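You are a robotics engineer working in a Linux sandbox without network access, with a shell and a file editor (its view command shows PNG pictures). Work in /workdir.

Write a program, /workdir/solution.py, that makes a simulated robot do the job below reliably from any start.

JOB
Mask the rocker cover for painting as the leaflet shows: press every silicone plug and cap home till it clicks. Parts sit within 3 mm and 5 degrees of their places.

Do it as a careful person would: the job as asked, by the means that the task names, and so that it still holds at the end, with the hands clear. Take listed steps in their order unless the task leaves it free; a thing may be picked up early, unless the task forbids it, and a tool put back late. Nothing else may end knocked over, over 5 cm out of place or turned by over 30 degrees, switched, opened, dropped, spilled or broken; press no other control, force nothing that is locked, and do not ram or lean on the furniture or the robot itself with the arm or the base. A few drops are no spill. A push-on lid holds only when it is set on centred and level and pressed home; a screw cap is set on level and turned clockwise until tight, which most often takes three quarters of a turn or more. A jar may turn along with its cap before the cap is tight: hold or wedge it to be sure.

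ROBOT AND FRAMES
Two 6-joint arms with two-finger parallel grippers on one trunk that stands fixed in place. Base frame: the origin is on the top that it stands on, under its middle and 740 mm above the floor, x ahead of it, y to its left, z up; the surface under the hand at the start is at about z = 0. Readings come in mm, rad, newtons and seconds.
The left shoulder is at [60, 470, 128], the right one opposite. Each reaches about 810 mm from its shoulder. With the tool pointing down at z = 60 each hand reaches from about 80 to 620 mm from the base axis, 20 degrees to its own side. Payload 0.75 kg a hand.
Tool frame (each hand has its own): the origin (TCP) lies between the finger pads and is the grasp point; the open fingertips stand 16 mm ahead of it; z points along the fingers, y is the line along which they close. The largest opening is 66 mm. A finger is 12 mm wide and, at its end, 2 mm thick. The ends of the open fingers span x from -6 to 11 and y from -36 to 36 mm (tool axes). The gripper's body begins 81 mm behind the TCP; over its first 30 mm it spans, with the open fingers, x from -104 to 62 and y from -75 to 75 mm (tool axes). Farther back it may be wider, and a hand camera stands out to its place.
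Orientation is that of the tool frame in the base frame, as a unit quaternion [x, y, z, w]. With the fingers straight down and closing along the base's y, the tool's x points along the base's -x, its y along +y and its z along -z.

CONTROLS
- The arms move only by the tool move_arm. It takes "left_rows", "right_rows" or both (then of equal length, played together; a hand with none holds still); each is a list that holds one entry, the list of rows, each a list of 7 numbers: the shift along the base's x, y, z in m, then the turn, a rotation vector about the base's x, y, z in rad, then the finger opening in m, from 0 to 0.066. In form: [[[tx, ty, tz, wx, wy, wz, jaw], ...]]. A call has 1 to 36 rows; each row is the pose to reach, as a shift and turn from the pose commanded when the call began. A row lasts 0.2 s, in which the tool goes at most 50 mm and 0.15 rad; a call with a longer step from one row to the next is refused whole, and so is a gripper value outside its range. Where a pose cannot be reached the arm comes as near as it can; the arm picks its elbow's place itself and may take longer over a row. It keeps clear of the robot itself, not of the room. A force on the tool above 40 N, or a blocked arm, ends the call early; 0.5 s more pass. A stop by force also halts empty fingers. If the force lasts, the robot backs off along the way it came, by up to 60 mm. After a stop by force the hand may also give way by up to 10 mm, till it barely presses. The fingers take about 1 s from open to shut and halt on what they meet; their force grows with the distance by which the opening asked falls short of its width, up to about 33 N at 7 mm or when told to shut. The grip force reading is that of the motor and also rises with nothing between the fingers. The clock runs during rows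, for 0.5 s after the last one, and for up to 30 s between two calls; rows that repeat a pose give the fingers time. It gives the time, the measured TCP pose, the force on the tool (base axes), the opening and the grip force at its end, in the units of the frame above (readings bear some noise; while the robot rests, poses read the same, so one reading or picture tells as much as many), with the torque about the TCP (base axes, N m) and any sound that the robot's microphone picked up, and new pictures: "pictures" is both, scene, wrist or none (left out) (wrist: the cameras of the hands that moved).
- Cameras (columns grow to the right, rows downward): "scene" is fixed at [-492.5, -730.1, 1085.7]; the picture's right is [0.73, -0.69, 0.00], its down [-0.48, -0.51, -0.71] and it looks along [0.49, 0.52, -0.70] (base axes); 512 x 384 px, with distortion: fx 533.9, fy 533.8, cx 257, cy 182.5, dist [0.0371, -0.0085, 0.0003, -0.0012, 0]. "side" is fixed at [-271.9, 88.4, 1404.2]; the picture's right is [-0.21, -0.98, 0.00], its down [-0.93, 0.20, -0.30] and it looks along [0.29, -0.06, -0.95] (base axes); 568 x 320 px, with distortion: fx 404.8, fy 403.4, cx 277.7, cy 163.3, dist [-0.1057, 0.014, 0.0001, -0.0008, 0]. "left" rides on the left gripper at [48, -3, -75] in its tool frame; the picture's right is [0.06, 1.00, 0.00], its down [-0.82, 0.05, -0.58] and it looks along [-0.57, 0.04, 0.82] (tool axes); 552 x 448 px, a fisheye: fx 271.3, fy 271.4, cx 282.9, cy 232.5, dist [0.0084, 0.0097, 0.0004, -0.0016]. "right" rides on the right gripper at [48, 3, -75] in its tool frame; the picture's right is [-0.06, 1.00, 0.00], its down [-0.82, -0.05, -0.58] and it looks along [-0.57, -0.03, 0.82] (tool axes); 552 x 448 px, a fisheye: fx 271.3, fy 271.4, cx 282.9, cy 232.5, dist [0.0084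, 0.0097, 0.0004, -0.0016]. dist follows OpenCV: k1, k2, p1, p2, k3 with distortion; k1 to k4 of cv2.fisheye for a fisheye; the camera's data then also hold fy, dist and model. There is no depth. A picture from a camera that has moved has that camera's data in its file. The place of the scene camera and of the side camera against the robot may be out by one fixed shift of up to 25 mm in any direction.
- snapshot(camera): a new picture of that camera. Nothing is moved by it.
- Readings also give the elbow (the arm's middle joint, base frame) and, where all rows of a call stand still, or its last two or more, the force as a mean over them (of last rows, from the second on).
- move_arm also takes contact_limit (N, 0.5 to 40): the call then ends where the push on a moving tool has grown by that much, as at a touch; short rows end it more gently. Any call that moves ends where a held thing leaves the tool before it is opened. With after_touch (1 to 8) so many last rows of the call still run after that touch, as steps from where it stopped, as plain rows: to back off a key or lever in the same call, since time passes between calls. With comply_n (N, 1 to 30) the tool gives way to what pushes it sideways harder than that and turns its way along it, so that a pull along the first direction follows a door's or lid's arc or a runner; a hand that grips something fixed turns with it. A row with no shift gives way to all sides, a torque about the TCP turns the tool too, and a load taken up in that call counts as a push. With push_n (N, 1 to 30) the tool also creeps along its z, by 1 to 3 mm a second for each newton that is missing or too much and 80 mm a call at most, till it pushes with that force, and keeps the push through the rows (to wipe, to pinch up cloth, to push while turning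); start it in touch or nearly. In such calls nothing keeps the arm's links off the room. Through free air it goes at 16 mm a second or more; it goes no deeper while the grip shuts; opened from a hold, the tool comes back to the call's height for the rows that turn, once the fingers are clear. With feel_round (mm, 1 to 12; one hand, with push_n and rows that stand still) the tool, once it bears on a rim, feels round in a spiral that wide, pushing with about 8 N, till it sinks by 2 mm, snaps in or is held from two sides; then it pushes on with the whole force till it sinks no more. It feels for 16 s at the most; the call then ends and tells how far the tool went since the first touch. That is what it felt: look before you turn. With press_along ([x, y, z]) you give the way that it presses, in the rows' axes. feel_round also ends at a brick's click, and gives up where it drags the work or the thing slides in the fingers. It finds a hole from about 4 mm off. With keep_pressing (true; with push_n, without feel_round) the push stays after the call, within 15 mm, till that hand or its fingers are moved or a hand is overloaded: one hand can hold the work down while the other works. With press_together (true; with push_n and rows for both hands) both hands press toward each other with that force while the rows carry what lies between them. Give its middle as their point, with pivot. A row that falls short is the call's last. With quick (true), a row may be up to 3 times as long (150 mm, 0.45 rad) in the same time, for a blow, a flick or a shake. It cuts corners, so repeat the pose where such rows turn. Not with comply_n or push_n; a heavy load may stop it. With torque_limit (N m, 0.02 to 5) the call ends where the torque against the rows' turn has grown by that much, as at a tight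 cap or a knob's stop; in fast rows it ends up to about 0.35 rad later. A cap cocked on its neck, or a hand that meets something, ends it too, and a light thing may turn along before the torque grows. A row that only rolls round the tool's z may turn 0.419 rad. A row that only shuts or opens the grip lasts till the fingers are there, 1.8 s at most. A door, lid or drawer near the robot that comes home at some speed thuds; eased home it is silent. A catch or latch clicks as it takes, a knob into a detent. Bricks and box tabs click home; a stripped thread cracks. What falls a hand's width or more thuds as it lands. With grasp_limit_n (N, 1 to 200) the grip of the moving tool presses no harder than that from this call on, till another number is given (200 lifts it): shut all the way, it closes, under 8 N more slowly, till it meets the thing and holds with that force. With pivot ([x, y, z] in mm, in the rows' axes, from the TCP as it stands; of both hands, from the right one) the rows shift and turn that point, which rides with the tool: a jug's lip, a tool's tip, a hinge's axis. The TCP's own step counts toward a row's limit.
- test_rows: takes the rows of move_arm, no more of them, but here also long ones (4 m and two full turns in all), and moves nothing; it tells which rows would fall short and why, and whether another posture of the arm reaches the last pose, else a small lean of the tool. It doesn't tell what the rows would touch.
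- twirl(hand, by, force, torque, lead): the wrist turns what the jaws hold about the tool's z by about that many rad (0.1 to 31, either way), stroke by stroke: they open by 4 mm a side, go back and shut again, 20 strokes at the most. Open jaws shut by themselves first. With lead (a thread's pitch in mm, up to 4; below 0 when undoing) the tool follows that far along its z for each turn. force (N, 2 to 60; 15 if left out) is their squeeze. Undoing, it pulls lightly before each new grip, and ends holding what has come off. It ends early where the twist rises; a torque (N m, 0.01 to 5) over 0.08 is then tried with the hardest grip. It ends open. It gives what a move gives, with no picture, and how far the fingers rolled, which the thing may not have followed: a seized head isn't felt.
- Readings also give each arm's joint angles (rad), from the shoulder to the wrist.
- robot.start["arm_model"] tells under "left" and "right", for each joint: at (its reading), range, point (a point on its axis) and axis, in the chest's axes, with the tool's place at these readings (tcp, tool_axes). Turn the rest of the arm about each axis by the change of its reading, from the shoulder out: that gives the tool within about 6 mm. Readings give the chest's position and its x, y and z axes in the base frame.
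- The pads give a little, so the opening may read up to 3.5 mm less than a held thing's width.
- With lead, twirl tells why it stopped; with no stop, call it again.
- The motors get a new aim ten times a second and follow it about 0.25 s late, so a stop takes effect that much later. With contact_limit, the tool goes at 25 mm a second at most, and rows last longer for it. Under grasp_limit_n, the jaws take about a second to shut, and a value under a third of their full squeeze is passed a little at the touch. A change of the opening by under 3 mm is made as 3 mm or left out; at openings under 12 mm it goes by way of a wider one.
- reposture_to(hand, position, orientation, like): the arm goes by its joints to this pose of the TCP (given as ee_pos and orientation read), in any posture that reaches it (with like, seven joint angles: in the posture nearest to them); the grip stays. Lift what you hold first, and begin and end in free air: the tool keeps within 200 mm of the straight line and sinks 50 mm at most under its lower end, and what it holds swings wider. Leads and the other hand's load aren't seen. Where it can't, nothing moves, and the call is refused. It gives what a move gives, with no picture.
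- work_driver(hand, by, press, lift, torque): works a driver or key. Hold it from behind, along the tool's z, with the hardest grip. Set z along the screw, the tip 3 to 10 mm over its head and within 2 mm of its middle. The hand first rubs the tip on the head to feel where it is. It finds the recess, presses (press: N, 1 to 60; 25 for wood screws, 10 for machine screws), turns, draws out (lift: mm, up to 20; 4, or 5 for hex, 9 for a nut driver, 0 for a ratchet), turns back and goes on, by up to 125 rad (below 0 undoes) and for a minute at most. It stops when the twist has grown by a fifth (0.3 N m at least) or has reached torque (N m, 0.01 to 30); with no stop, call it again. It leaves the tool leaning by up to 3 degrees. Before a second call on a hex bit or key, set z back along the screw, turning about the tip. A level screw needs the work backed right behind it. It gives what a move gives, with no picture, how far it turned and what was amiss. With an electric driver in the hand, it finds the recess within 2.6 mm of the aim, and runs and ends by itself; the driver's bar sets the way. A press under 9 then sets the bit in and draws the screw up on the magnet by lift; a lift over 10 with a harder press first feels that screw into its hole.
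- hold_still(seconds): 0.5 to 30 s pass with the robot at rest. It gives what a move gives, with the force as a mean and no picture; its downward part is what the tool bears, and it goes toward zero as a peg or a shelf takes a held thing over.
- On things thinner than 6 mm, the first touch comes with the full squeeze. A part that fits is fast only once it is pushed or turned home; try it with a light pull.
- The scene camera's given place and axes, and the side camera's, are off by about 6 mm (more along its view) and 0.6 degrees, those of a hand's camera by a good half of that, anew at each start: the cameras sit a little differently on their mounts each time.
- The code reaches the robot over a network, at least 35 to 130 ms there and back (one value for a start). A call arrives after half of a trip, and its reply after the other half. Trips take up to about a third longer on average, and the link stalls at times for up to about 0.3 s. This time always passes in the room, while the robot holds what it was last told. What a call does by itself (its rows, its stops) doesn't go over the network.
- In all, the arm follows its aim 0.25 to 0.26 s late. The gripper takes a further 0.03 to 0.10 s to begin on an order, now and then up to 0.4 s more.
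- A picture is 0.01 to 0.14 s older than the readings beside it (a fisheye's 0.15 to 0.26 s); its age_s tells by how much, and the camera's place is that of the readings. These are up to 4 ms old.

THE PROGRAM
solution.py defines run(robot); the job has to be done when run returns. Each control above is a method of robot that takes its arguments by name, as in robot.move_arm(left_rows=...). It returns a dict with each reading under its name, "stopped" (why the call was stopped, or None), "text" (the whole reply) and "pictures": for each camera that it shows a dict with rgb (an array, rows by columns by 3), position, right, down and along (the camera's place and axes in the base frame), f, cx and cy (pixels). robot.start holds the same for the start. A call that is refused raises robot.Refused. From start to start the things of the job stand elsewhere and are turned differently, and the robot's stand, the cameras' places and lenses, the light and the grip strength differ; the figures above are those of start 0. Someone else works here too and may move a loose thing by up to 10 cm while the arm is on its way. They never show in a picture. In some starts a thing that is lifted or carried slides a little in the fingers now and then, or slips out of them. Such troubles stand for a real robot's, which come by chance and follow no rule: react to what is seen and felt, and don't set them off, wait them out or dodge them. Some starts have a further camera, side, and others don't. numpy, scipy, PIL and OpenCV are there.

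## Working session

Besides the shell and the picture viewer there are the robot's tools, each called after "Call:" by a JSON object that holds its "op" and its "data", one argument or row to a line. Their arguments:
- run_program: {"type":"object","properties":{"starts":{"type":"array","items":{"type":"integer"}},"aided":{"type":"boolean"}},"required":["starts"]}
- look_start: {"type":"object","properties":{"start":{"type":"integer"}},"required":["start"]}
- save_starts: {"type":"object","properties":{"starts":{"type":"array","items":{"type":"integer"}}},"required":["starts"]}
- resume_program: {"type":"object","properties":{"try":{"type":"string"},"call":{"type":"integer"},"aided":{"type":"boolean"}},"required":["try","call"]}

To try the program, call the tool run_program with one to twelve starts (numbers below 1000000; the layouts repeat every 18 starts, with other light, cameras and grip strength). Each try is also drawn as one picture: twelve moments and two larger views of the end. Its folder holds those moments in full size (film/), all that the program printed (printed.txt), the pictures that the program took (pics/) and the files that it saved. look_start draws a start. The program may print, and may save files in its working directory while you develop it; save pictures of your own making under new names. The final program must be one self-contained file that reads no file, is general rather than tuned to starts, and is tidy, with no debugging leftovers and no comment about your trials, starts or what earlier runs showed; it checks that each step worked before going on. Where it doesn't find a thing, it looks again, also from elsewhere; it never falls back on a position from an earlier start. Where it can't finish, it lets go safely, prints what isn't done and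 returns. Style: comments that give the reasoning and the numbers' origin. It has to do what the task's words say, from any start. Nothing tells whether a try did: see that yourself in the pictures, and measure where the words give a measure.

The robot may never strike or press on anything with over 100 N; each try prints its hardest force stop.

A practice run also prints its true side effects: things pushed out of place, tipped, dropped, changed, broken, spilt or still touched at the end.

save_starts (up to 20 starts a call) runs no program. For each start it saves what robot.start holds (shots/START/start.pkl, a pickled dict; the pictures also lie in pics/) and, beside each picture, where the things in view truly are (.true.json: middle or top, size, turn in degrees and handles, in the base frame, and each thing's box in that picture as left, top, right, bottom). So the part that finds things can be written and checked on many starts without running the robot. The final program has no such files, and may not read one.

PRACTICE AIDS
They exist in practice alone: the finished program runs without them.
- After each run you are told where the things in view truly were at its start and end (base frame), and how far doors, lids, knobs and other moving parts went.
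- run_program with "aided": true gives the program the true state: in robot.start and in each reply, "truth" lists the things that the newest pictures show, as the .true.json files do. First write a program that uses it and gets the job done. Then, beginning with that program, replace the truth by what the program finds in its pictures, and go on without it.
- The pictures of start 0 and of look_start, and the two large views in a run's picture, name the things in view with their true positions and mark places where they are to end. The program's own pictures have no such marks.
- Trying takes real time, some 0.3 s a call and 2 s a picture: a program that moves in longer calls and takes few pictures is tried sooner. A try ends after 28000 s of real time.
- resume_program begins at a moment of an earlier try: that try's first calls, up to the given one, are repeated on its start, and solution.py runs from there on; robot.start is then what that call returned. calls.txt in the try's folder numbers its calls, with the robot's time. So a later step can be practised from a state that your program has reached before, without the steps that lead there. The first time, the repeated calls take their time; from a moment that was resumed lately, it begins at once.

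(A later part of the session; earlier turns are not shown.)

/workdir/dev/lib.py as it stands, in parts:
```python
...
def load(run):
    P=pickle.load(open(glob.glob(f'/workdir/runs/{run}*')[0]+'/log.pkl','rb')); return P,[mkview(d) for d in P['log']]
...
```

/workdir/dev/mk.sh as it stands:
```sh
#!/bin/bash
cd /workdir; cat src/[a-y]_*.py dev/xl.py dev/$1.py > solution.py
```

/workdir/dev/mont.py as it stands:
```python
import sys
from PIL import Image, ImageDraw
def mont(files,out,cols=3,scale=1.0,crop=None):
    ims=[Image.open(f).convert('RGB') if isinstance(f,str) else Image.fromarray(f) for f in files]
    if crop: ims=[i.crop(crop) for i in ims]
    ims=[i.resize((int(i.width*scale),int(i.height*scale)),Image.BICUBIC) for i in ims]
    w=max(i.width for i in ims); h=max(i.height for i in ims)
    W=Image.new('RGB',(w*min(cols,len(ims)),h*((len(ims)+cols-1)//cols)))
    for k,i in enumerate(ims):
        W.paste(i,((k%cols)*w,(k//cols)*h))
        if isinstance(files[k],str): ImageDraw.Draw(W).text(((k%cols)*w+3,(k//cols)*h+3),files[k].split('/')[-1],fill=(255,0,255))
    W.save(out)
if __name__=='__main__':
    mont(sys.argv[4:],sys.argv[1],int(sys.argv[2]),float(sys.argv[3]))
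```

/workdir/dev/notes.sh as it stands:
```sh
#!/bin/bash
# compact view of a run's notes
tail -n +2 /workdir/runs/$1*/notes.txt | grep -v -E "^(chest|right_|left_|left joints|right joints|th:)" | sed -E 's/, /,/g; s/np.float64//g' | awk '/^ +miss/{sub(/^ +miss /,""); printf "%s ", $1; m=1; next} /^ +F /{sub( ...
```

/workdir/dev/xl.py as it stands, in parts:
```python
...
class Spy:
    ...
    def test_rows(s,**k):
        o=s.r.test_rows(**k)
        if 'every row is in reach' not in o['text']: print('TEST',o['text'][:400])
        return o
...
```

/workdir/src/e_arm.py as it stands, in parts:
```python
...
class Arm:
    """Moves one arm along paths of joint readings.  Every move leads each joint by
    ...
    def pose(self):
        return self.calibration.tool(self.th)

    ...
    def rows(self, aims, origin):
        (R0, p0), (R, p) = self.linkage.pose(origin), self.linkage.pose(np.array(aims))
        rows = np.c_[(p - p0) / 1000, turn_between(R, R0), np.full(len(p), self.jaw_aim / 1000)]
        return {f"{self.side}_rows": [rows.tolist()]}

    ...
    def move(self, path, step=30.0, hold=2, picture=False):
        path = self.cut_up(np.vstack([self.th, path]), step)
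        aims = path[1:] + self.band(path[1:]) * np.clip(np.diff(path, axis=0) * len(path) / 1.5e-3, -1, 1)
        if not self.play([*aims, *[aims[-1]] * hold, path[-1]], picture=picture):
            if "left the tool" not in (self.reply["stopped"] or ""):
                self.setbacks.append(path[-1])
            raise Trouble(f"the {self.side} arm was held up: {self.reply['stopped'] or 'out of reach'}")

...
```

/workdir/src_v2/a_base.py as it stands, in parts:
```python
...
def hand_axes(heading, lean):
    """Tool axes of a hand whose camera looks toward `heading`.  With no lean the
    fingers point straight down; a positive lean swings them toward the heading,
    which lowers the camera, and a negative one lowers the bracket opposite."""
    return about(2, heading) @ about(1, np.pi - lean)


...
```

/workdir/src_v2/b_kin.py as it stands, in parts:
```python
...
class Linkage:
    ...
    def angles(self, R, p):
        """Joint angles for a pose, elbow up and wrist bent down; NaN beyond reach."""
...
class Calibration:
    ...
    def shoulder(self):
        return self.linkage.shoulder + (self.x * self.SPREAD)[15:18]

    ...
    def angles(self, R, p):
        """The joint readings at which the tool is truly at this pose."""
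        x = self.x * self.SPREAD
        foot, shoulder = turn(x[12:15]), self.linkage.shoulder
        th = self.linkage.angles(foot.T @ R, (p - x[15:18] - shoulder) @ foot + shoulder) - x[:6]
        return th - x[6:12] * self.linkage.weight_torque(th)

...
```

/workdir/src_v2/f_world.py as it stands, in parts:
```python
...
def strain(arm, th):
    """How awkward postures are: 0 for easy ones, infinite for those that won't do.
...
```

View /workdir/v/b.png

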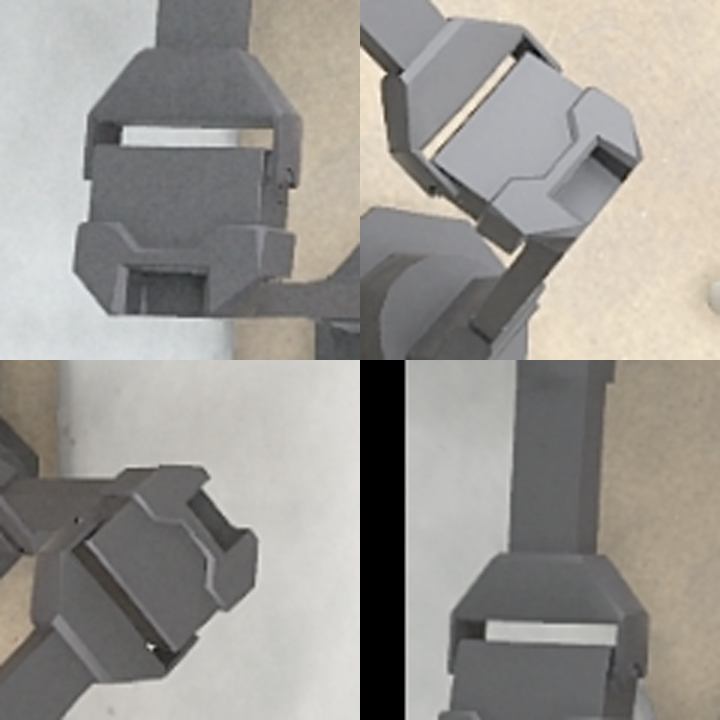

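```bash
cd /workdir; for s in 39 42; do echo "== $s"; dev/notes.sh 028_start$s 200 | grep -E "PICK|CLICK|give over|FALLEN|Trying|!!|search|cover|Traceback|lay|TEST"; done
```

```text
== 39
PICK yel t143 v29 cost 0.3 [-39.5,389.7,16.1] az0.15 -> (-44,120) l - lean -40 sup 0.85 d [0.8,0.0,-0.2] str 0
TEST left hand would fall short: row 8 (row 8: the arm would meet the robot's body; short by 6.0 mm and 0.0 rad; no clear posture reaches the last pose from here; it does with the tool turned by [-0.1
    give over
  !! stopped in row 10 (left hand): the arm was blocked (upper arm on something outside); the commanded pose is now the measured one []
Trying again: the left arm was held up: stopped in row 10 (left hand): the arm was blocked (upper arm on something outside); the commanded pose is now the measured one.
PICK yel t167 v33 cost 1.7 [-39.5,389.7,16.1] az0.15 -> (-44,120) l - lean -25 sup 0.64 d [-0.0,-0.7,-0.8] str 0
    CLICK yellow filler plug [-44 120]
PICK red t221 v38 cost 0.1 [-54.5,247.9,28.1] az1.00 -> (0,80) l - lean 15 sup 0.69 d [0.6,0.0,0.2] str 0
    CLICK red well plug [ 0 80]
PICK red t285 v43 cost 0.1 [8.8,318.1,27.7] az1.00 -> (0,0) l - lean 15 sup 0.71 d [0.4,0.1,0.2] str 0
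    CLICK red well plug [0 0]
PICK red t343 v48 cost 0.2 [8.7,248.1,27.6] az1.00 -> (0,-80) l - lean 30 sup 0.66 d [-0.6,-0.1,0.5] str 0
    CLICK red well plug [  0 -80]
PICK blu t396 v53 cost 1.4 [91.1,326.6,17.8] az0.14 -> (-48,40) l - lean -35 sup 0.84 d [-0.7,0.9,-1.1] str 0
  !! stopped in row 5 (left hand): the held thing left the tool; the commanded pose is now the measured one []
    NOCLICK blue thread plug [-48  40]
PICK blu t474 v61 cost 0.1 [-48.3,40.8,60.6] az1.00 -> (0,-132) r - lean 15 sup 0.65 d [-1.2,0.3,-0.7] str 0
    NOCLICK blue thread plug [   0 -132]
PICK blu t548 v71 cost 0.1 [-1.0,-131.4,60.5] az1.00 -> (0,-132) r - lean 15 sup 0.62 d [0.3,0.9,-0.5] str 0
    CLICK blue thread plug [   0 -132]
PICK blu t611 v78 cost 3.3 [134.4,229.9,5.8] az0.14 -> (-48,-120) l l lean -10 sup 0.82 d [-0.1,0.0,-1.2] str 0
    lay left 0.04 0.47 [107.89 418.39   5.77] [ 0.71 -0.69  0.14]
PICK blu t662 v82 cost 0.4 [106.0,418.8,5.8] az0.14 -> (-48,-120) l - lean -40 sup 0.84 d [-0.8,-0.2,-1.5] str 0
    CLICK blue thread plug [ -48 -120]
PICK blu t728 v89 cost 3.3 [109.8,284.9,14.8] az-1.00 -> (-48,-40) l l lean -40 sup 0.42 d [-0.4,0.5,-0.2] str 0
    give over
PICK blu t758 v94 cost 3.5 [79.7,182.9,5.8] az0.14 -> (-48,40) l l lean 10 sup 0.89 d [0.6,-0.7,-0.7] str 0
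    lay left 0.01 0.44 [ 97.03 400.9    5.77] [ 0.55 -0.82  0.14]
PICK blu t810 v98 cost 0.4 [94.8,400.3,5.8] az0.14 -> (-48,-40) l - lean -40 sup 0.87 d [-0.4,0.2,-1.4] str 0
    CLICK blue thread plug [-48 -40]
PICK blu t873 v105 cost 4.5 [109.5,285.2,14.8] az-1.00 -> (-48,40) l l lean 55 sup 0.73 d [0.6,0.1,-0.3] str 0
    lay left 0.24 0.67 [131.37 400.19   5.77] [ 0.62 -0.77  0.14]
PICK blu t929 v109 cost 1.4 [130.8,400.8,5.8] az0.14 -> (-48,40) l - lean -40 sup 0.80 d [-0.1,-0.2,-1.6] str 0
    CLICK blue thread plug [-48  40]
PICK ora t1009 v118 cost 0.8 [31.6,-361.9,9.2] az0.00 -> (48,-85) r - lean -35 sup 0.91 d [0.5,-0.2,0.5] str 0
TEST right hand would fall short: row 4,5,6,7,8 (row 4: the arm would meet the robot's body; short by 10.0 mm and 0.0 rad; no clear posture reaches the last pose from here; it does with the tool turne
    give over
PICK ora t1044 v123 cost 1.3 [-34.0,-252.8,21.2] az0.00 -> (48,-85) r - lean -35 sup 0.91 d [0.3,1.2,0.7] str 0
    CLICK orange stub cap [ 48 -85]
PICK ora t1114 v130 cost 2.4 [31.8,-362.1,9.2] az0.00 -> (48,-130) r - lean 45 sup 0.91 d [0.4,0.5,0.6] str 0
    CLICK orange stub cap [  48 -130]
    give over
PICK gre t1228 v146 cost 0.7 [-33.8,-293.9,17.9] az0.00 -> (48,45) r - lean -45 sup 0.90 d [-0.6,-0.3,0.9] str 0
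    CLICK green stud cap [48 45]
PICK gre t1307 v157 cost 1.9 [47.2,-273.6,17.9] az0.00 -> (48,-35) r - lean 45 sup 0.89 d [-0.2,-0.2,1.0] str 0
    CLICK green stud cap [ 48 -35]
PICK gre t1368 v162 cost 1.9 [-94.7,-316.9,18.7] az0.00 -> (50,122) r - lean -35 sup 0.90 d [1.4,0.5,0.7] str 0
    CLICK green stud cap [ 50 122]
PICK gre t1441 v171 cost 3.3 [64.9,-218.1,18.8] az0.00 -> (4,134) r r lean 0 sup 0.89 d [0.6,-0.3,1.0] str 0
    lay right 0.0 1.36 [ 256.91 -409.3     5.95] [-0.67 -0.74  0.  ]
PICK gre t1503 v175 cost 1.4 [256.0,-407.8,5.9] az0.00 -> (4,134) r - lean -45 sup 0.90 d [2.0,0.1,0.8] str 0
    CLICK green stud cap [  4 134]
== 42
PICK yel t153 v29 cost 0.1 [-54.0,317.7,27.8] az1.00 -> (-44,120) l - lean 15 sup 0.68 d [0.2,-0.1,1.2] str 0
    CLICK yellow filler plug [-44 120]
PICK red t212 v36 cost 0.1 [-54.5,247.9,28.5] az1.00 -> (0,0) l - lean 15 sup 0.76 d [0.3,0.2,0.1] str 0
    CLICK red well plug [0 0]
PICK red t272 v41 cost 0.1 [32.3,306.6,27.8] az1.00 -> (0,80) l - lean 15 sup 0.84 d [-1.0,1.1,-0.0] str 0
    CLICK red well plug [ 0 80]
PICK red t340 v50 cost 3.2 [-15.5,189.1,14.0] az0.31 -> (0,-80) l l lean 5 sup 0.93 d [0.1,0.1,-0.2] str 0
    lay left 0.08 0.29 [171.14 334.7   12.06] [-0.11  0.98  0.15]
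PICK red t384 v54 cost 0.3 [169.7,337.3,9.5] az0.15 -> (0,-80) l - lean -40 sup 0.88 d [0.3,-0.2,-0.0] str 0
    CLICK red well plug [  0 -80]
PICK blu t447 v61 cost 0.8 [89.3,305.0,17.8] az0.14 -> (-48,40) l - lean -35 sup 0.85 d [-1.4,2.0,-1.0] str 108
    give over
PICK blu t472 v66 cost 2.3 [87.8,306.4,17.8] az0.14 -> (-48,-120) l - lean 50 sup 0.70 d [0.7,0.1,-0.2] str 0
    CLICK blue thread plug [ -48 -120]
PICK blu t526 v71 cost 3.1 [-72.6,385.1,5.8] az0.14 -> (-48,40) l l lean -15 sup 0.79 d [-0.2,0.9,-0.6] str 0
TEST left hand would fall short: row 7,8 (row 7: the arm would meet the robot's body; short by 8.0 mm and 0.0 rad; no clear posture reaches the last pose from here; it does with the tool turned by [-0
    give over
  !! None ["left hand out of reach,approached as far as the arm can: row 18 (row 18: the arm would meet the robot's body; short by 2.0 mm and 0.105 rad)"]
Trying again: the left arm was held up: out of reach.
  !! None ["left hand out of reach,approached as far as the arm can: row 1 (row 1: the arm would meet the robot's body; short by 2.0 mm and 0.087 rad)"]
Trying again: the left arm was held up: out of reach.
PICK blu t560 v75 cost 3.5 [1.5,371.8,14.8] az-1.00 -> (0,-132) l l lean 55 sup 0.78 d [-0.7,0.2,0.8] str 0
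    lay left 0.2 0.62 [153.56 408.14   5.77] [-0.76  0.64  0.14]
PICK blu t611 v79 cost 0.4 [153.4,409.0,5.8] az0.14 -> (0,-132) l - lean -40 sup 0.68 d [-0.2,-0.1,-0.5] str 0
    CLICK blue thread plug [   0 -132]
PICK blu t679 v88 cost 3.7 [108.3,244.8,5.8] az0.14 -> (-48,-40) l l lean 15 sup 0.84 d [0.3,-0.4,-0.5] str 0
    lay left 0.02 0.52 [228.7  385.94   5.77] [-0.72 -0.68  0.14]
PICK blu t732 v92 cost 1.1 [227.8,385.1,2.6] az0.14 -> (-48,40) l - lean -35 sup 0.87 d [0.4,1.2,-1.2] str 0
    CLICK blue thread plug [-48  40]
PICK blu t792 v99 cost 4.2 [-72.6,385.1,5.8] az0.14 -> (-48,-40) l l lean 20 sup 0.91 d [-0.6,0.0,-0.3] str 0
    lay left 0.0 0.44 [ -9.44 415.55   5.77] [ 0.3  -0.94  0.14]
PICK blu t843 v103 cost 1.4 [-9.0,415.3,5.8] az0.14 -> (-48,-40) l - lean -35 sup 0.85 d [-0.1,-0.3,-0.9] str 0
    CLICK blue thread plug [-48 -40]
PICK ora t915 v110 cost 0.3 [27.7,-234.0,21.2] az0.00 -> (48,-130) r - lean -45 sup 0.82 d [-0.1,-0.3,-0.9] str 0
    CLICK orange stub cap [  48 -130]
PICK ora t982 v117 cost 0.4 [-51.6,-261.8,21.2] az0.00 -> (48,-85) r - lean -45 sup 0.79 d [0.1,0.2,-0.2] str 0
    CLICK orange stub cap [ 48 -85]
PICK gre t1065 v128 cost 3.1 [-10.6,-209.8,18.0] az0.00 -> (48,-35) r r lean 0 sup 0.90 d [0.4,0.0,1.1] str 0
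    lay right 0.05 0.78 [  -5.26 -373.9     5.95] [-0.72  0.69  0.  ]
PICK gre t1119 v132 cost 1.6 [-5.6,-374.6,5.9] az0.00 -> (50,122) r - lean -35 sup 0.90 d [0.5,1.1,1.0] str 0
    CLICK green stud cap [ 50 122]
PICK gre t1178 v137 cost 3.4 [90.4,-327.0,11.7] az-0.78 -> (48,45) r r lean -34 sup 0.88 d [0.3,-0.9,0.4] str 0
    lay right 0.08 1.21 [  88.5  -376.06    5.95] [ 0.04 -1.    0.  ]
PICK gre t1243 v141 cost 0.7 [88.1,-376.5,5.9] az0.00 -> (48,-35) r - lean -40 sup 0.90 d [0.4,-0.0,0.0] str 0
    CLICK green stud cap [ 48 -35]
PICK gre t1310 v148 cost 3.2 [75.0,-222.3,17.1] az0.00 -> (48,45) r r lean 0 sup 0.87 d [-1.0,-1.7,0.4] str 0
    lay right 0.01 1.14 [  83.63 -419.62    5.95] [0.96 0.28 0.  ]
PICK gre t1354 v152 cost 2.1 [84.0,-419.9,5.9] az0.00 -> (4,134) r - lean -45 sup 0.89 d [-0.6,0.9,-0.4] str 0
    CLICK green stud cap [  4 134]
PICK gre t1437 v163 cost 4.4 [98.2,-298.4,5.9] az0.00 -> (48,45) r r lean -20 sup 0.89 d [-1.6,-0.4,0.3] str 0
    lay right 0.03 1.16 [ -12.87 -368.4     5.95] [0.82 0.58 0.  ]
PICK gre t1497 v167 cost 1.1 [-14.2,-369.2,5.9] az0.00 -> (48,45) r - lean -40 sup 0.90 d [-0.7,0.4,-0.0] str 0
    CLICK green stud cap [48 45]
```

```bash
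cd /workdir; dev/notes.sh 028_start39 330 | awk '/PICK blu t396/{p=1} /PICK blu t611/{p=0} p' | grep -v -E "^  (costs|boards)"; grep -h -A12 "TEST" runs/028_start39/notes.txt | grep TEST | cut -c1-420;  grep -h "TEST" runs/028_start42/notes.txt | cut -c1-420
```

```text
PICK blu t396 v53 cost 1.4 [91.1,326.6,17.8] az0.14 -> (-48,40) l - lean -35 sup 0.84 d [-0.7,0.9,-1.1] str 0
[0.5,-0.6,-2.3] [-0.4,0.7,0.5] [1.6,-1.7,-0.7] [0.7,-1.7,0.6] [0.6,-1.2,0.5] [-0.9,1.4,0.6] 
    jaw 12.7 23.55
    over left 0.0 2.51 [ 48.3 232. ] 1.83
  held v54 [(125,178),(91,161)] sup [0.56 0.75] tip [3.2,1.6,64.4] tilt [0.9,-1.9] chg [2.0,1.2,0.9] [0.5,-0.1]
[-0.2,-0.2,-1.4] 
  held v56 [(80,173),(91,158)] sup [0.45 0.85] tip [-0.5,-0.1,15.0] tilt [-0.5,0.6] chg [-0.7,-0.4,-0.3] [-0.4,0.4]
F -1 [0.0,-1.1,1.3] [3.2,-1.3,2.1] 13.3   | F 0 [0.2,-1.2,2.3] [5.7,-5.3,5.0] 13.3   | F 7 [0.1,-0.7,1.0] [7.0,-8.7,13.2] 13.3   | 
  !! stopped in row 5 (left hand): the held thing left the tool; the commanded pose is now the measured one []
F 13 [5.8,5.7,-6.0] [-0.7,1.2,1.3] 0.0 stopped in row 5 (left hand): the held thing left the tool; the commanded pose is now the measured one  | 
    NOCLICK blue thread plug [-48  40]
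PICK blu t474 v61 cost 0.1 [-48.3,40.8,60.6] az1.00 -> (0,-132) r - lean 15 sup 0.65 d [-1.2,0.3,-0.7] str 0
[-0.2,-0.5,-2.2] [-0.0,1.1,0.1] [-0.3,0.4,-0.4] [1.0,-2.3,0.3] [0.4,-0.3,0.8] 
    jaw 13.6 24.4
    over right 0.0 1.79 [14.01 32.  ] 2.01
  held v62 [(207,273),(83,141)] sup [0.55 0.55] tip [0.1,-0.6,80.3] tilt [-1.2,1.4] chg [0.1,-1.8,1.2] [0.1,0.9]
[0.4,1.4,-3.4] [0.2,0.9,0.7] [-0.0,-0.5,0.5] 
  held v64 [(149,227),(83,135)] sup [0.55 0.58] tip [0.8,0.4,13.2] tilt [0.2,0.8] chg [0.8,-0.1,-0.2] [0.4,1.0]
[0.6,0.4,0.4] [0.0,0.3,0.3] 
  held v66 [(148,225),(83,132)] sup [0.53 0.56] tip [-0.5,-0.4,12.5] tilt [0.5,1.5] chg [-0.4,-0.1,-1.0] [0.2,0.5]
F -1 [0.5,0.9,1.3] [1.0,1.4,1.8] 13.6   | F 0 [0.4,0.1,0.7] [2.1,4.9,2.9] 13.6   | F 7 [0.4,-0.1,1.0] [1.6,5.0,7.5] 13.6   | F 13 [0.8,-0.7,0.5] [4.4,8.8,15.7] 13.3   | F 19 [-0.2,-1.1,-0.0] [1.8,3.5,16.8] 13.3   | F 25 [-1.8,-2.3,-3.4] [2.5,5.0,18.7] 12.4   | 
    NOCLICK blue thread plug [   0 -132]
PICK blu t548 v71 cost 0.1 [-1.0,-131.4,60.5] az1.00 -> (0,-132) r - lean 15 sup 0.62 d [0.3,0.9,-0.5] str 0
[-0.6,-1.1,-2.0] [-0.9,-0.2,-1.5] [0.8,1.6,-2.2] [-0.5,-0.5,1.8] [0.4,-0.4,0.1] 
    jaw 13.6 24.4
    over right 0.0 1.62 [ 14.75 136.  ] 1.85
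  held v72 [(152,212),(85,127)] sup [0.68 0.69] tip [0.4,1.2,61.9] tilt [-0.3,0.3] chg [-0.2,-0.5,0.3] [-0.2,0.5]
[1.0,-1.1,-3.7] [-1.5,0.9,-0.6] [-0.2,-0.3,-0.9] 
  held v74 [(86,151),(87,125)] sup [0.6  0.37] tip [0.9,-0.8,14.2] tilt [-0.4,0.0] chg [0.8,-1.1,-0.6] [-0.3,-0.0]
[-0.1,0.3,0.9] 
  held v76 [(85,153),(85,123)] sup [0.58 0.36] tip [-0.2,0.8,13.8] tilt [-0.4,-0.1] chg [-0.3,1.0,0.7] [0.1,-0.1]
F -1 [-0.4,0.9,1.9] [4.2,5.0,4.4] 13.6   | F 0 [-0.2,1.2,1.5] [6.2,6.4,15.1] 13.6   | F 7 [0.4,0.9,1.0] [3.1,1.9,18.2] 13.3   | F 13 [-0.0,-0.4,-2.8] [2.5,5.0,21.5] 12.7   | F 19 [-0.1,-0.0,-4.0] [1.2,6.7,26.5] 12.7  SNAP | 
    CLICK blue thread plug [   0 -132]
TEST left hand would fall short: row 8 (row 8: the arm would meet the robot's body; short by 6.0 mm and 0.0 rad; no clear posture reaches the last pose from here; it does with the tool turned by [-0.192, 0.14, -0.122] rad about the base axes)
TEST right hand would fall short: row 4, 5, 6, 7, 8 (row 4: the arm would meet the robot's body; short by 10.0 mm and 0.0 rad; no clear posture reaches the last pose from here; it does with the tool turned by [-0.209, 0.0, -0.157] rad about the base axes)
TEST left hand would fall short: row 7, 8 (row 7: the arm would meet the robot's body; short by 8.0 mm and 0.0 rad; no clear posture reaches the last pose from here; it does with the tool turned by [-0.227, 0.105, 0.052] rad about the base axes)
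```

```bash
cd /workdir; cat > dev/pr.sh <<'E'
#!/bin/bash
# last press line before each CLICK/NOCLICK
for d in /workdir/runs/$1*; do echo "== $d"; awk '/^ +over /{o=$2" "$5" "$6} /^ +F /{l=$0} /CLICK/{gsub(/, /,",",l); sub(/^ +/,"",l); print $1,$2,o,"|",substr(l,1,70)}' $d/notes.txt; done
E
chmod +x dev/pr.sh; dev/pr.sh 028_start39; dev/pr.sh 028_start42; cat src/j_grip.py
```

```text
== /workdir/runs/028_start39
CLICK yellow left [ 57.58 | F 13 [0.4,0.4,-0.3] [1.0,-2.4,28.4] 34.4  SNAP
CLICK red left [16.41 24. | F 13 [0.5,0.3,-0.0] [5.2,-7.8,19.8] 26.7  SNAP
CLICK red left [14.42 0. | F 19 [-0.6,-0.4,-0.1] [-2.6,12.6,21.8] 27.0  SNAP
CLICK red left [ 30.63 | F 13 [-0.3,-0.1,1.2] [0.0,-3.8,18.2] 27.0  SNAP
NOCLICK blue left [ 48.3 | F 13 [5.8,5.7,-6.0] [-0.7,1.2,1.3] 0.0 stopped in row 5 (left hand): t
NOCLICK blue right [14.01 32. | F 25 [-1.8,-2.3,-3.4] [2.5,5.0,18.7] 12.4  
CLICK blue right [ 14.75 | F 19 [-0.1,-0.0,-4.0] [1.2,6.7,26.5] 12.7  SNAP
CLICK blue left [ 42.18 | F 13 [-0.1,-0.0,0.6] [-0.1,-3.1,18.9] 13.6  SNAP
CLICK blue left [ 42.03 | F 13 [0.1,0.2,0.4] [2.3,-2.9,17.9] 13.6  SNAP
CLICK blue left [ 42.19 | F 13 [0.9,1.0,0.2] [1.8,-6.8,21.1] 13.6  SNAP
CLICK orange right [ 55.27 | F 7 [-0.0,-0.5,-1.1] [-0.7,4.3,11.3] 17.1  SNAP
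CLICK orange right [-46.21 296. | F 7 [-0.5,-0.2,-0.5] [-7.4,-5.4,16.0] 17.1  SNAP
CLICK green right [44.23 96. | F 13 [0.5,-0.8,-0.5] [-7.8,-2.6,21.5] 10.8  SNAP
CLICK green right [-45.58 288. | F 7 [0.1,-0.0,-0.4] [-1.1,-3.5,17.6] 11.2  SNAP
CLICK green right [51.61 96. | F 7 [-0.2,0.1,-0.2] [2.8,1.7,13.3] 10.8  SNAP
CLICK green right [44.04 96. | F 13 [-0.6,-0.1,-0.9] [-4.5,-6.5,22.1] 11.2  SNAP
== /workdir/runs/028_start42
CLICK yellow left [ 15.24 | F 13 [-0.4,0.1,-0.6] [-0.1,-3.1,26.8] 34.8  SNAP
CLICK red left [ 15.92 | F 13 [-0.4,-0.2,-0.1] [0.8,-3.8,25.7] 26.9  SNAP
CLICK red left [15.54 8. | F 13 [1.0,-0.7,1.3] [4.0,-3.1,18.2] 26.9  SNAP
CLICK red left [ 41.09 | F 13 [0.5,-0.8,0.5] [3.1,-7.1,24.5] 26.6  SNAP
CLICK blue left [-31.07 80. | F 13 [-0.3,0.4,0.4] [-2.8,1.8,19.1] 13.7  SNAP
CLICK blue left [ 42.88 | F 13 [0.0,0.0,0.3] [-5.7,4.3,16.9] 13.7  SNAP
CLICK blue left [ 47.99 | F 7 [0.4,0.4,0.3] [1.7,-0.7,19.8] 13.7  SNAP
CLICK blue left [ 47.8 | F 13 [-0.7,-0.2,-0.4] [-0.3,-3.0,23.9] 13.7  SNAP
CLICK orange right [ 43.97 | F 7 [0.1,-0.0,-1.0] [-0.2,4.4,11.7] 17.0  SNAP
CLICK orange right [ 44.86 | F 7 [0.0,0.0,0.5] [-1.5,-1.9,14.3] 17.3  SNAP
CLICK green right [52.92 88. | F 7 [-0.8,-0.2,0.2] [-1.0,-0.2,10.4] 11.0  SNAP
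CLICK green right [ 49.31 | F 0 [0.2,-0.2,0.9] [5.5,2.7,8.8] 11.0  SNAP
CLICK green right [45.59 88. | F 7 [-0.3,-0.2,-1.0] [-1.8,-3.4,14.8] 11.0  SNAP
CLICK green right [ 50.24 | F 7 [-1.1,-0.3,-0.3] [-7.8,-6.1,12.8] 11.3  SNAP
# ---------------------------------------------------------------------------
# Choosing how to take a part, and how to stand over a place.  A part is pinched
# across its top end.  Its slant in the fingers is also the hand's lean when it is
# seated, so a lying part is taken with a lean one way and seated with one the other.
# ---------------------------------------------------------------------------
LEANS = np.radians(np.arange(-45, 61, 5.0))        # beyond these the hand meets the bench
HEADINGS = np.radians(np.arange(0, 360, 8.0))
LET_GO = 8.0                                       # mm by which the jaws open beyond a part
REACH = 720.0                                      # from the shoulder to the bench, with the hand leaning
HANDOVER = 2.0                                     # the cost of laying a part down for the other arm


@dataclass
class Room:
    """Two maps: of what must not be touched, and of that together with the loose parts."""
    firm: Terrain
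    cluttered: Terrain

    def awkwardness(self, arm, R, p, narrow, wide):
        """The cost of tool poses in which the jaws go between two openings: about 1 for each
        thing that is tight, more if a loose part gets nudged, infinite for one that won't do."""
        th = arm.calibration.angles(R, p)
        cost = strain(arm, th) + 0.3 * strain(arm, arm.calibration.angles(R, p + 60 * UP))
        cost += 2 * np.nan_to_num(np.maximum(0, (1.35 - th[:, 2]) / 0.5)) ** 2      # stretched, it is less exact
        narrow, wide = np.broadcast_arrays(narrow, wide, cost)[:2]
        ok = np.flatnonzero(np.isfinite(cost))
        hand = np.minimum(self.cluttered.hand_gap(R[ok], p[ok]), self.cluttered.forearm_gap(arm, th[ok]))
        cost[ok] += np.where(hand > 4, np.maximum(0, 1.4 - hand / 10), np.inf)
        ok = np.flatnonzero(np.isfinite(cost))
        R, p, narrow, wide = R[ok], p[ok], narrow[ok], wide[ok]
        firm = np.minimum(self.firm.finger_gap(R, p, wide, 1), self.firm.finger_gap(R, p, narrow, 0))
        tight, nudge = (np.clip(-self.cluttered.finger_gap(R, p, wide, margin), 0, 8) / 8 for margin in (3, 1))
        cost[ok] += np.where(firm > 0, 0.7 * tight + 4 * np.sqrt(nudge), np.inf)
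        return cost


def pinches(part, any_way):
    """Ways to shut the fingers on a part: the line of closing, the point between the pads,
    the width to be spanned, a cost, and whether it can be seated from that hold.  `any_way`
    gives the less sure ones, for a part that lies against a board's edge or among holders."""
    kind, axis = part.kind, part.axis
    level = unit(np.cross(UP, axis) + [1e-9, 0, 0])
    around = circle((0, 0, 0), 1.0, 12 if any_way else 24)[:, :2] @ np.array([level, np.cross(axis, level)])
    depths, offsets = ((5, 9, 13, 17), (-2, 0, 2)) if any_way else ((6, 9), (0,))
    for y, depth, offset in itertools.product(around[np.abs(around[:, 2]) < 0.2], depths, offsets):
        radius = np.interp(depth - 6, (0, kind.length), (kind.r_top, kind.r_tip))
        yield y, part.at(kind.length - depth) + offset * y, 2 * radius, 0.02 * depth + 0.2 * abs(offset), depth < 10
    if any_way and abs(axis[2]) < 0.3:       # end to end, or across its diagonal
        for yaw, sign, offset in itertools.product((-0.4, -0.2, 0, 0.2, 0.4), (-1, 1), (-2.5, 0, 2.5)):
            y = sign * about(2, yaw) @ np.cross(level, UP)
            middle = np.r_[part.centre[:2], min(part.at(0)[2], part.at(kind.length)[2]) + 1]
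            yield y, middle + offset * np.cross(y, UP), np.ptp(part.outline() @ y), 0.3 + abs(yaw) + 0.1 * abs(offset), False


def grasps(arm, part, room, any_way=False):
    """Ways to take a part: their costs, tool poses and openings, and the part's slant
    in the fingers, which is NaN if it can only be laid down again from that hold."""
    y, centre, width, cost, seatable = (np.repeat(column, 2 * len(LEANS), 0) for column in zip(*pinches(part, any_way)))
    clear = np.resize(np.repeat((4.5, 2.5), len(LEANS)), len(y))      # room beside the part, each side
    x = unit(np.cross(y, UP))
    R = np.stack([x, y, np.cross(x, y)], -1) @ hand_axes(0.0, np.resize(LEANS, len(y)))
    p, jaw = centre - R @ PAD, np.minimum(width + 2 * clear, JAW_OPEN)
    # Where the fingertips would meet the ground, they take the part higher up.
    lift = np.maximum(0, 0.6 - np.minimum(room.firm.finger_gap(R, p, jaw, 1), room.firm.finger_gap(R, p, width - 4, 0)))
    p = p + lift[:, None] * UP
    ok = centre[:, 2] - placed(FINGER_POINTS, R, p)[..., 2].min(1) > 2.0
    cost = cost + any_way + 0.2 * lift + 0.2 * (4.5 - clear)
    cost[~ok] = np.inf
    cost[ok] += room.awkwardness(arm, R[ok], p[ok], width[ok] - 4, jaw[ok])
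    slant = np.where(seatable, np.arctan2(-R[..., 0] @ part.axis, -R[..., 2] @ part.axis), np.nan)
    found = cost, R, p, jaw, slant
    if any_way or cost.min() < 1.5:
        return found
    return [np.concatenate(pair) for pair in zip(found, grasps(arm, part, room, True))]


def hold_of(part, R, p):
    """The part in the frame of the tool."""
    return part.moved(R.T, -R.T @ p)


def seatings(arm, hold, home, room):
    """Costs and tool poses, for all headings, that put a held part's tip at `home`, upright."""
    x = unit(np.cross([0, 1, 0], hold.axis))
    upright = np.array([x, np.cross(hold.axis, x), hold.axis])
    R = about(2, HEADINGS) @ upright
    p = home - R @ hold.at(0)
    return room.awkwardness(arm, R, p, 2 * hold.kind.r_top - 4, 2 * hold.kind.r_top + LET_GO), R, p


def seating_costs(arm, kind, home, room):
    """For each of the LEANS as slant, the cost of the best heading.  Upright pushes are the
    stiffest, and a tip on the camera's side of the fingers is best seen."""
    costs = []
    for slant in LEANS:
        axis = np.array([-np.sin(slant), 0, -np.cos(slant)])
        hold = Part(kind, PAD - (kind.length / 2 - 7) * axis, axis)
        best = np.sort(seatings(arm, hold, home, room)[0])[:4]
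        costs.append(np.minimum(best, best[0] + 1.5).mean() + 0.8 * (slant - 0.3) ** 2)
    return np.minimum(costs, 99)


def cost_at(slant, costs):
    return np.nan_to_num(np.interp(slant, LEANS, costs, left=99, right=99), nan=99)


def resting_leans(kind, axes):
    """For parts held with these axes (tool frame): how far from lying at rest each would
    be (rad) at each lean that the bench allows.  A plug lies with its wide end higher."""
    rise = np.arcsin(np.clip(axes @ hand_axes(0.0, LEANS[1:-1])[:, 2].T, -1, 1))
    return np.abs(rise - np.arctan2(kind.r_top - kind.r_tip, kind.length))


def layings(arm, taker, hold, room, random):
    """Costs and tool poses that lay a held part on a bare spot of the bench within the taker's reach."""
    spots = random.uniform((-190, -430, 0), (260, 430, 0), (30000, 3))
    for reacher in (arm, taker):
        spots = spots[np.linalg.norm(spots - reacher.calibration.shoulder(), axis=1) < REACH - 100]
    spots = spots[room.cluttered.height(spots, 40) == 0][:1200]
    off_rest = resting_leans(hold.kind, hold.axis)
    lean = random.choice(np.flatnonzero(off_rest < off_rest.min() + 0.1), len(spots))
    R = hand_axes(random.choice(HEADINGS, len(spots)), LEANS[1:-1][lean])
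    p = spots - R @ hold.centre
    p[:, 2] -= placed(np.r_[hold.outline(), FINGER_POINTS], R, p)[..., 2].min(1) - 1.0
    width = np.ptp(hold.outline()[:, 1])
    return room.awkwardness(arm, R, p, width - 4, width + LET_GO) + 3 * off_rest[lean], R, p


def watch_postures(watcher, terrain, screens, R, p, target, holder_eye, random):
    """Postures in which the other hand's camera sees a part that is held in the pose (R, p),
    and their merits.  It should look across the line of sight of the holder's own camera."""
    th, eyes, shown = viewpoints(watcher, terrain, target[None], 130, 290, random)
    rays, distance = unit(eyes - target), np.linalg.norm(eyes - target, axis=1)
    hand = placed(np.concatenate([HAND_POINTS, *both_fingers(FINGER_POINTS, 20.0)]), R, p) - target
    along = rays @ hand.T
    aside = np.sqrt(np.maximum((hand ** 2).sum(1) - along ** 2, 0)) + 99 * (along < 25)
    free = np.clip(aside.min(1) / 30, 0, 1) * shown[:, 0] * in_sight(screens, eyes, target[None])[:, 0]
    crosswise = np.abs(np.cross(unit(rays * [1, 1, 0]), unit((holder_eye - target) * [1, 1, 0]))[:, 2])
    # From 20 to 45 degrees up, both a part's tilt and the rims of the bores show well.
    elevation = 1 - 2 * np.maximum(0, np.abs(rays[:, 2] - 0.52) - 0.17)
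    return th, 3 * free * (0.45 + 0.55 * crosswise) * elevation * (180 / np.maximum(distance, 180))
```

```bash
cd /workdir; cat > dev/e16.py <<'E'
def run(robot):
    import re
    rng=np.random.default_rng(0); out=[]
    for side,sg in (('right',-1),('left',1)):
        A=Arm(robot,side); lk=A.linkage; R0,p0=lk.pose(A.th)
        home=lk.angles(hand_axes(0.,0.),np.array([280,0.9*lk.shoulder[1],280])); A.move([home])
        for call in range(420 if side=='right' else 120):
            # a high free pose, then straight down
            for _ in range(1000):
                a=rng.uniform(-0.3,1.35)*-sg; r=rng.uniform(110,340)
                R=hand_axes(rng.uniform(-np.pi,np.pi),rng.uniform(-0.8,1.1)); top=rng.choice([230,300])
                p=np.c_[np.tile(lk.shoulder[:2]+r*np.array([np.cos(a),np.sin(a)]),(12,1)),np.linspace(top,top-220,12)]
                th=lk.angles(R,p); ok=np.isfinite(strain(A,th))
                if ok[:4].all() and th[:,2].max()>2.25: break
            th=th[np.logical_and.accumulate(ok)]
            path=np.vstack([np.linspace(A.th,th[0],7)[1:-1],th])
            try: t=robot.test_rows(**A.rows(path,A.th))['text']
            except robot.Refused as e: t='REF '+str(e)
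            out.append((side,path,t))
    pickle.dump(dict(out=out,start=robot.start),open('tests.pkl','wb'))
E
dev/mk.sh e16
```

```text
(no output)
```

Call:
{"op": "run_program", "data": {
  "starts": [37]
}}

```text
start 37: the program ran to its end; ended at 78 s after 542 calls; force stops 0; side effects: none; picture: runs/029_start37/film.png
truly, at the start (base frame, mm): yellow filler plug middle [53.0, 330.0, 16.0], turned -87.0 degrees; red well plug middle [95.0, 225.0, 28.0], turned -88.0 degrees; red well plug middle [179.0, 308.0, 28.0], turned -90.0 degrees; red well plug middle [285.0, 325.0, 12.0], turned -53.0 degrees; blue thread plug middle [291.0, 265.0, 6.0], turned 138.0 degrees; blue thread plug middle [171.0, 187.0, 12.0], turned -112.0 degrees; blue thread plug middle [203.0, 268.0, 18.0], turned 124.0 degrees; blue thread plug middle [270.0, 221.0, 14.0], turned 3.0 degrees; orange stub cap middle [123.0, -316.0, 21.0], turned -121.0 degrees; orange stub cap middle [235.0, -192.0, 9.0], turned -101.0 degrees; green stud cap middle [157.0, -305.0, 18.0], turned 99.0 degrees; green stud cap middle [193.0, -332.0, 18.0], turned 164.0 degrees; green stud cap middle [182.0, -199.0, 6.0], turned 93.0 degrees; green stud cap middle [204.0, -265.0, 18.0], turned 180.0 degrees; cap board middle [159.0, -283.0, 11.0], turned -90.0 degrees; plug board middle [174.0, 270.0, 10.0], turned -90.0 degrees
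truly, at the end (base frame, mm): yellow filler plug middle [53.0, 330.0, 16.0], turned -87.0 degrees; red well plug middle [95.0, 225.0, 28.0], turned -88.0 degrees; red well plug middle [179.0, 308.0, 28.0], turned -90.0 degrees; red well plug middle [285.0, 325.0, 12.0], turned -53.0 degrees; blue thread plug middle [291.0, 265.0, 6.0], turned 138.0 degrees; blue thread plug middle [171.0, 187.0, 12.0], turned -112.0 degrees; blue thread plug middle [203.0, 268.0, 18.0], turned 124.0 degrees; blue thread plug middle [270.0, 221.0, 14.0], turned 3.0 degrees; orange stub cap middle [123.0, -316.0, 21.0], turned -121.0 degrees; orange stub cap middle [235.0, -192.0, 9.0], turned -101.0 degrees; green stud cap middle [157.0, -305.0, 18.0], turned 99.0 degrees; green stud cap middle [193.0, -332.0, 18.0], turned 164.0 degrees; green stud cap middle [182.0, -199.0, 6.0], turned 93.0 degrees; green stud cap middle [204.0, -265.0, 18.0], turned 180.0 degrees; plug board middle [174.0, 270.0, 10.0], turned -90.0 degrees; cap board middle [159.0, -283.0, 11.0], turned -90.0 degrees
```

```bash
cd /workdir/dev; cat > s1.py <<'E'
from lib2 import *
import re,collections
T=pickle.load(open('/workdir/runs/029_start37/tests.pkl','rb'))
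print(collections.Counter(re.sub(r'[-\d., ]+',' ',t)[:150] for s,p,t in T['out']).most_common(8))
for s,p,t in T['out'][:12]: print(len(p),t[:160].replace('\n',' | '))
E
python s1.py
```

```text
[('every row is in reach', 359), ("right hand would fall short: row (row : the arm would meet the robot's body; short by mm and rad; no clear posture reaches the last pose from here)", 70), ("right hand would fall short: row (row : the arm would meet the robot's body; short by mm and rad; no clear posture reaches the last pose from here; it", 48), ("left hand would fall short: row (row : the arm would meet the robot's body; short by mm and rad; no clear posture reaches the last pose from here)", 19), ('right hand would fall short: row (row : joint at its end ( is at the shoulder); short by mm and rad; another posture of the arm reaches the last pose)', 17), ("left hand would fall short: row (row : the arm would meet the robot's body; short by mm and rad; no clear posture reaches the last pose from here; it ", 14), ('right hand would fall short: row (row : joint at its end ( is at the shoulder); short by mm and rad; no clear posture reaches the last pose from here;', 5), ('left hand would fall short: row (row : joint at its end ( is at the shoulder); short by mm and rad; another posture of the arm reaches the last pose)', 5)]
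17 every row is in reach
17 right hand would fall short: row 13, 14, 15, 16, 17 (row 13: the arm would meet the robot's body; short by 6.0 mm and 0.0 rad; no clear posture reaches the last
17 every row is in reach
17 every row is in reach
17 every row is in reach
17 every row is in reach
17 every row is in reach
17 every row is in reach
17 every row is in reach
17 right hand would fall short: row 17 (row 17: the arm would meet the robot's body; short by 7.0 mm and 0.0 rad; no clear posture reaches the last pose from here;
17 every row is in reach
17 every row is in reach
```

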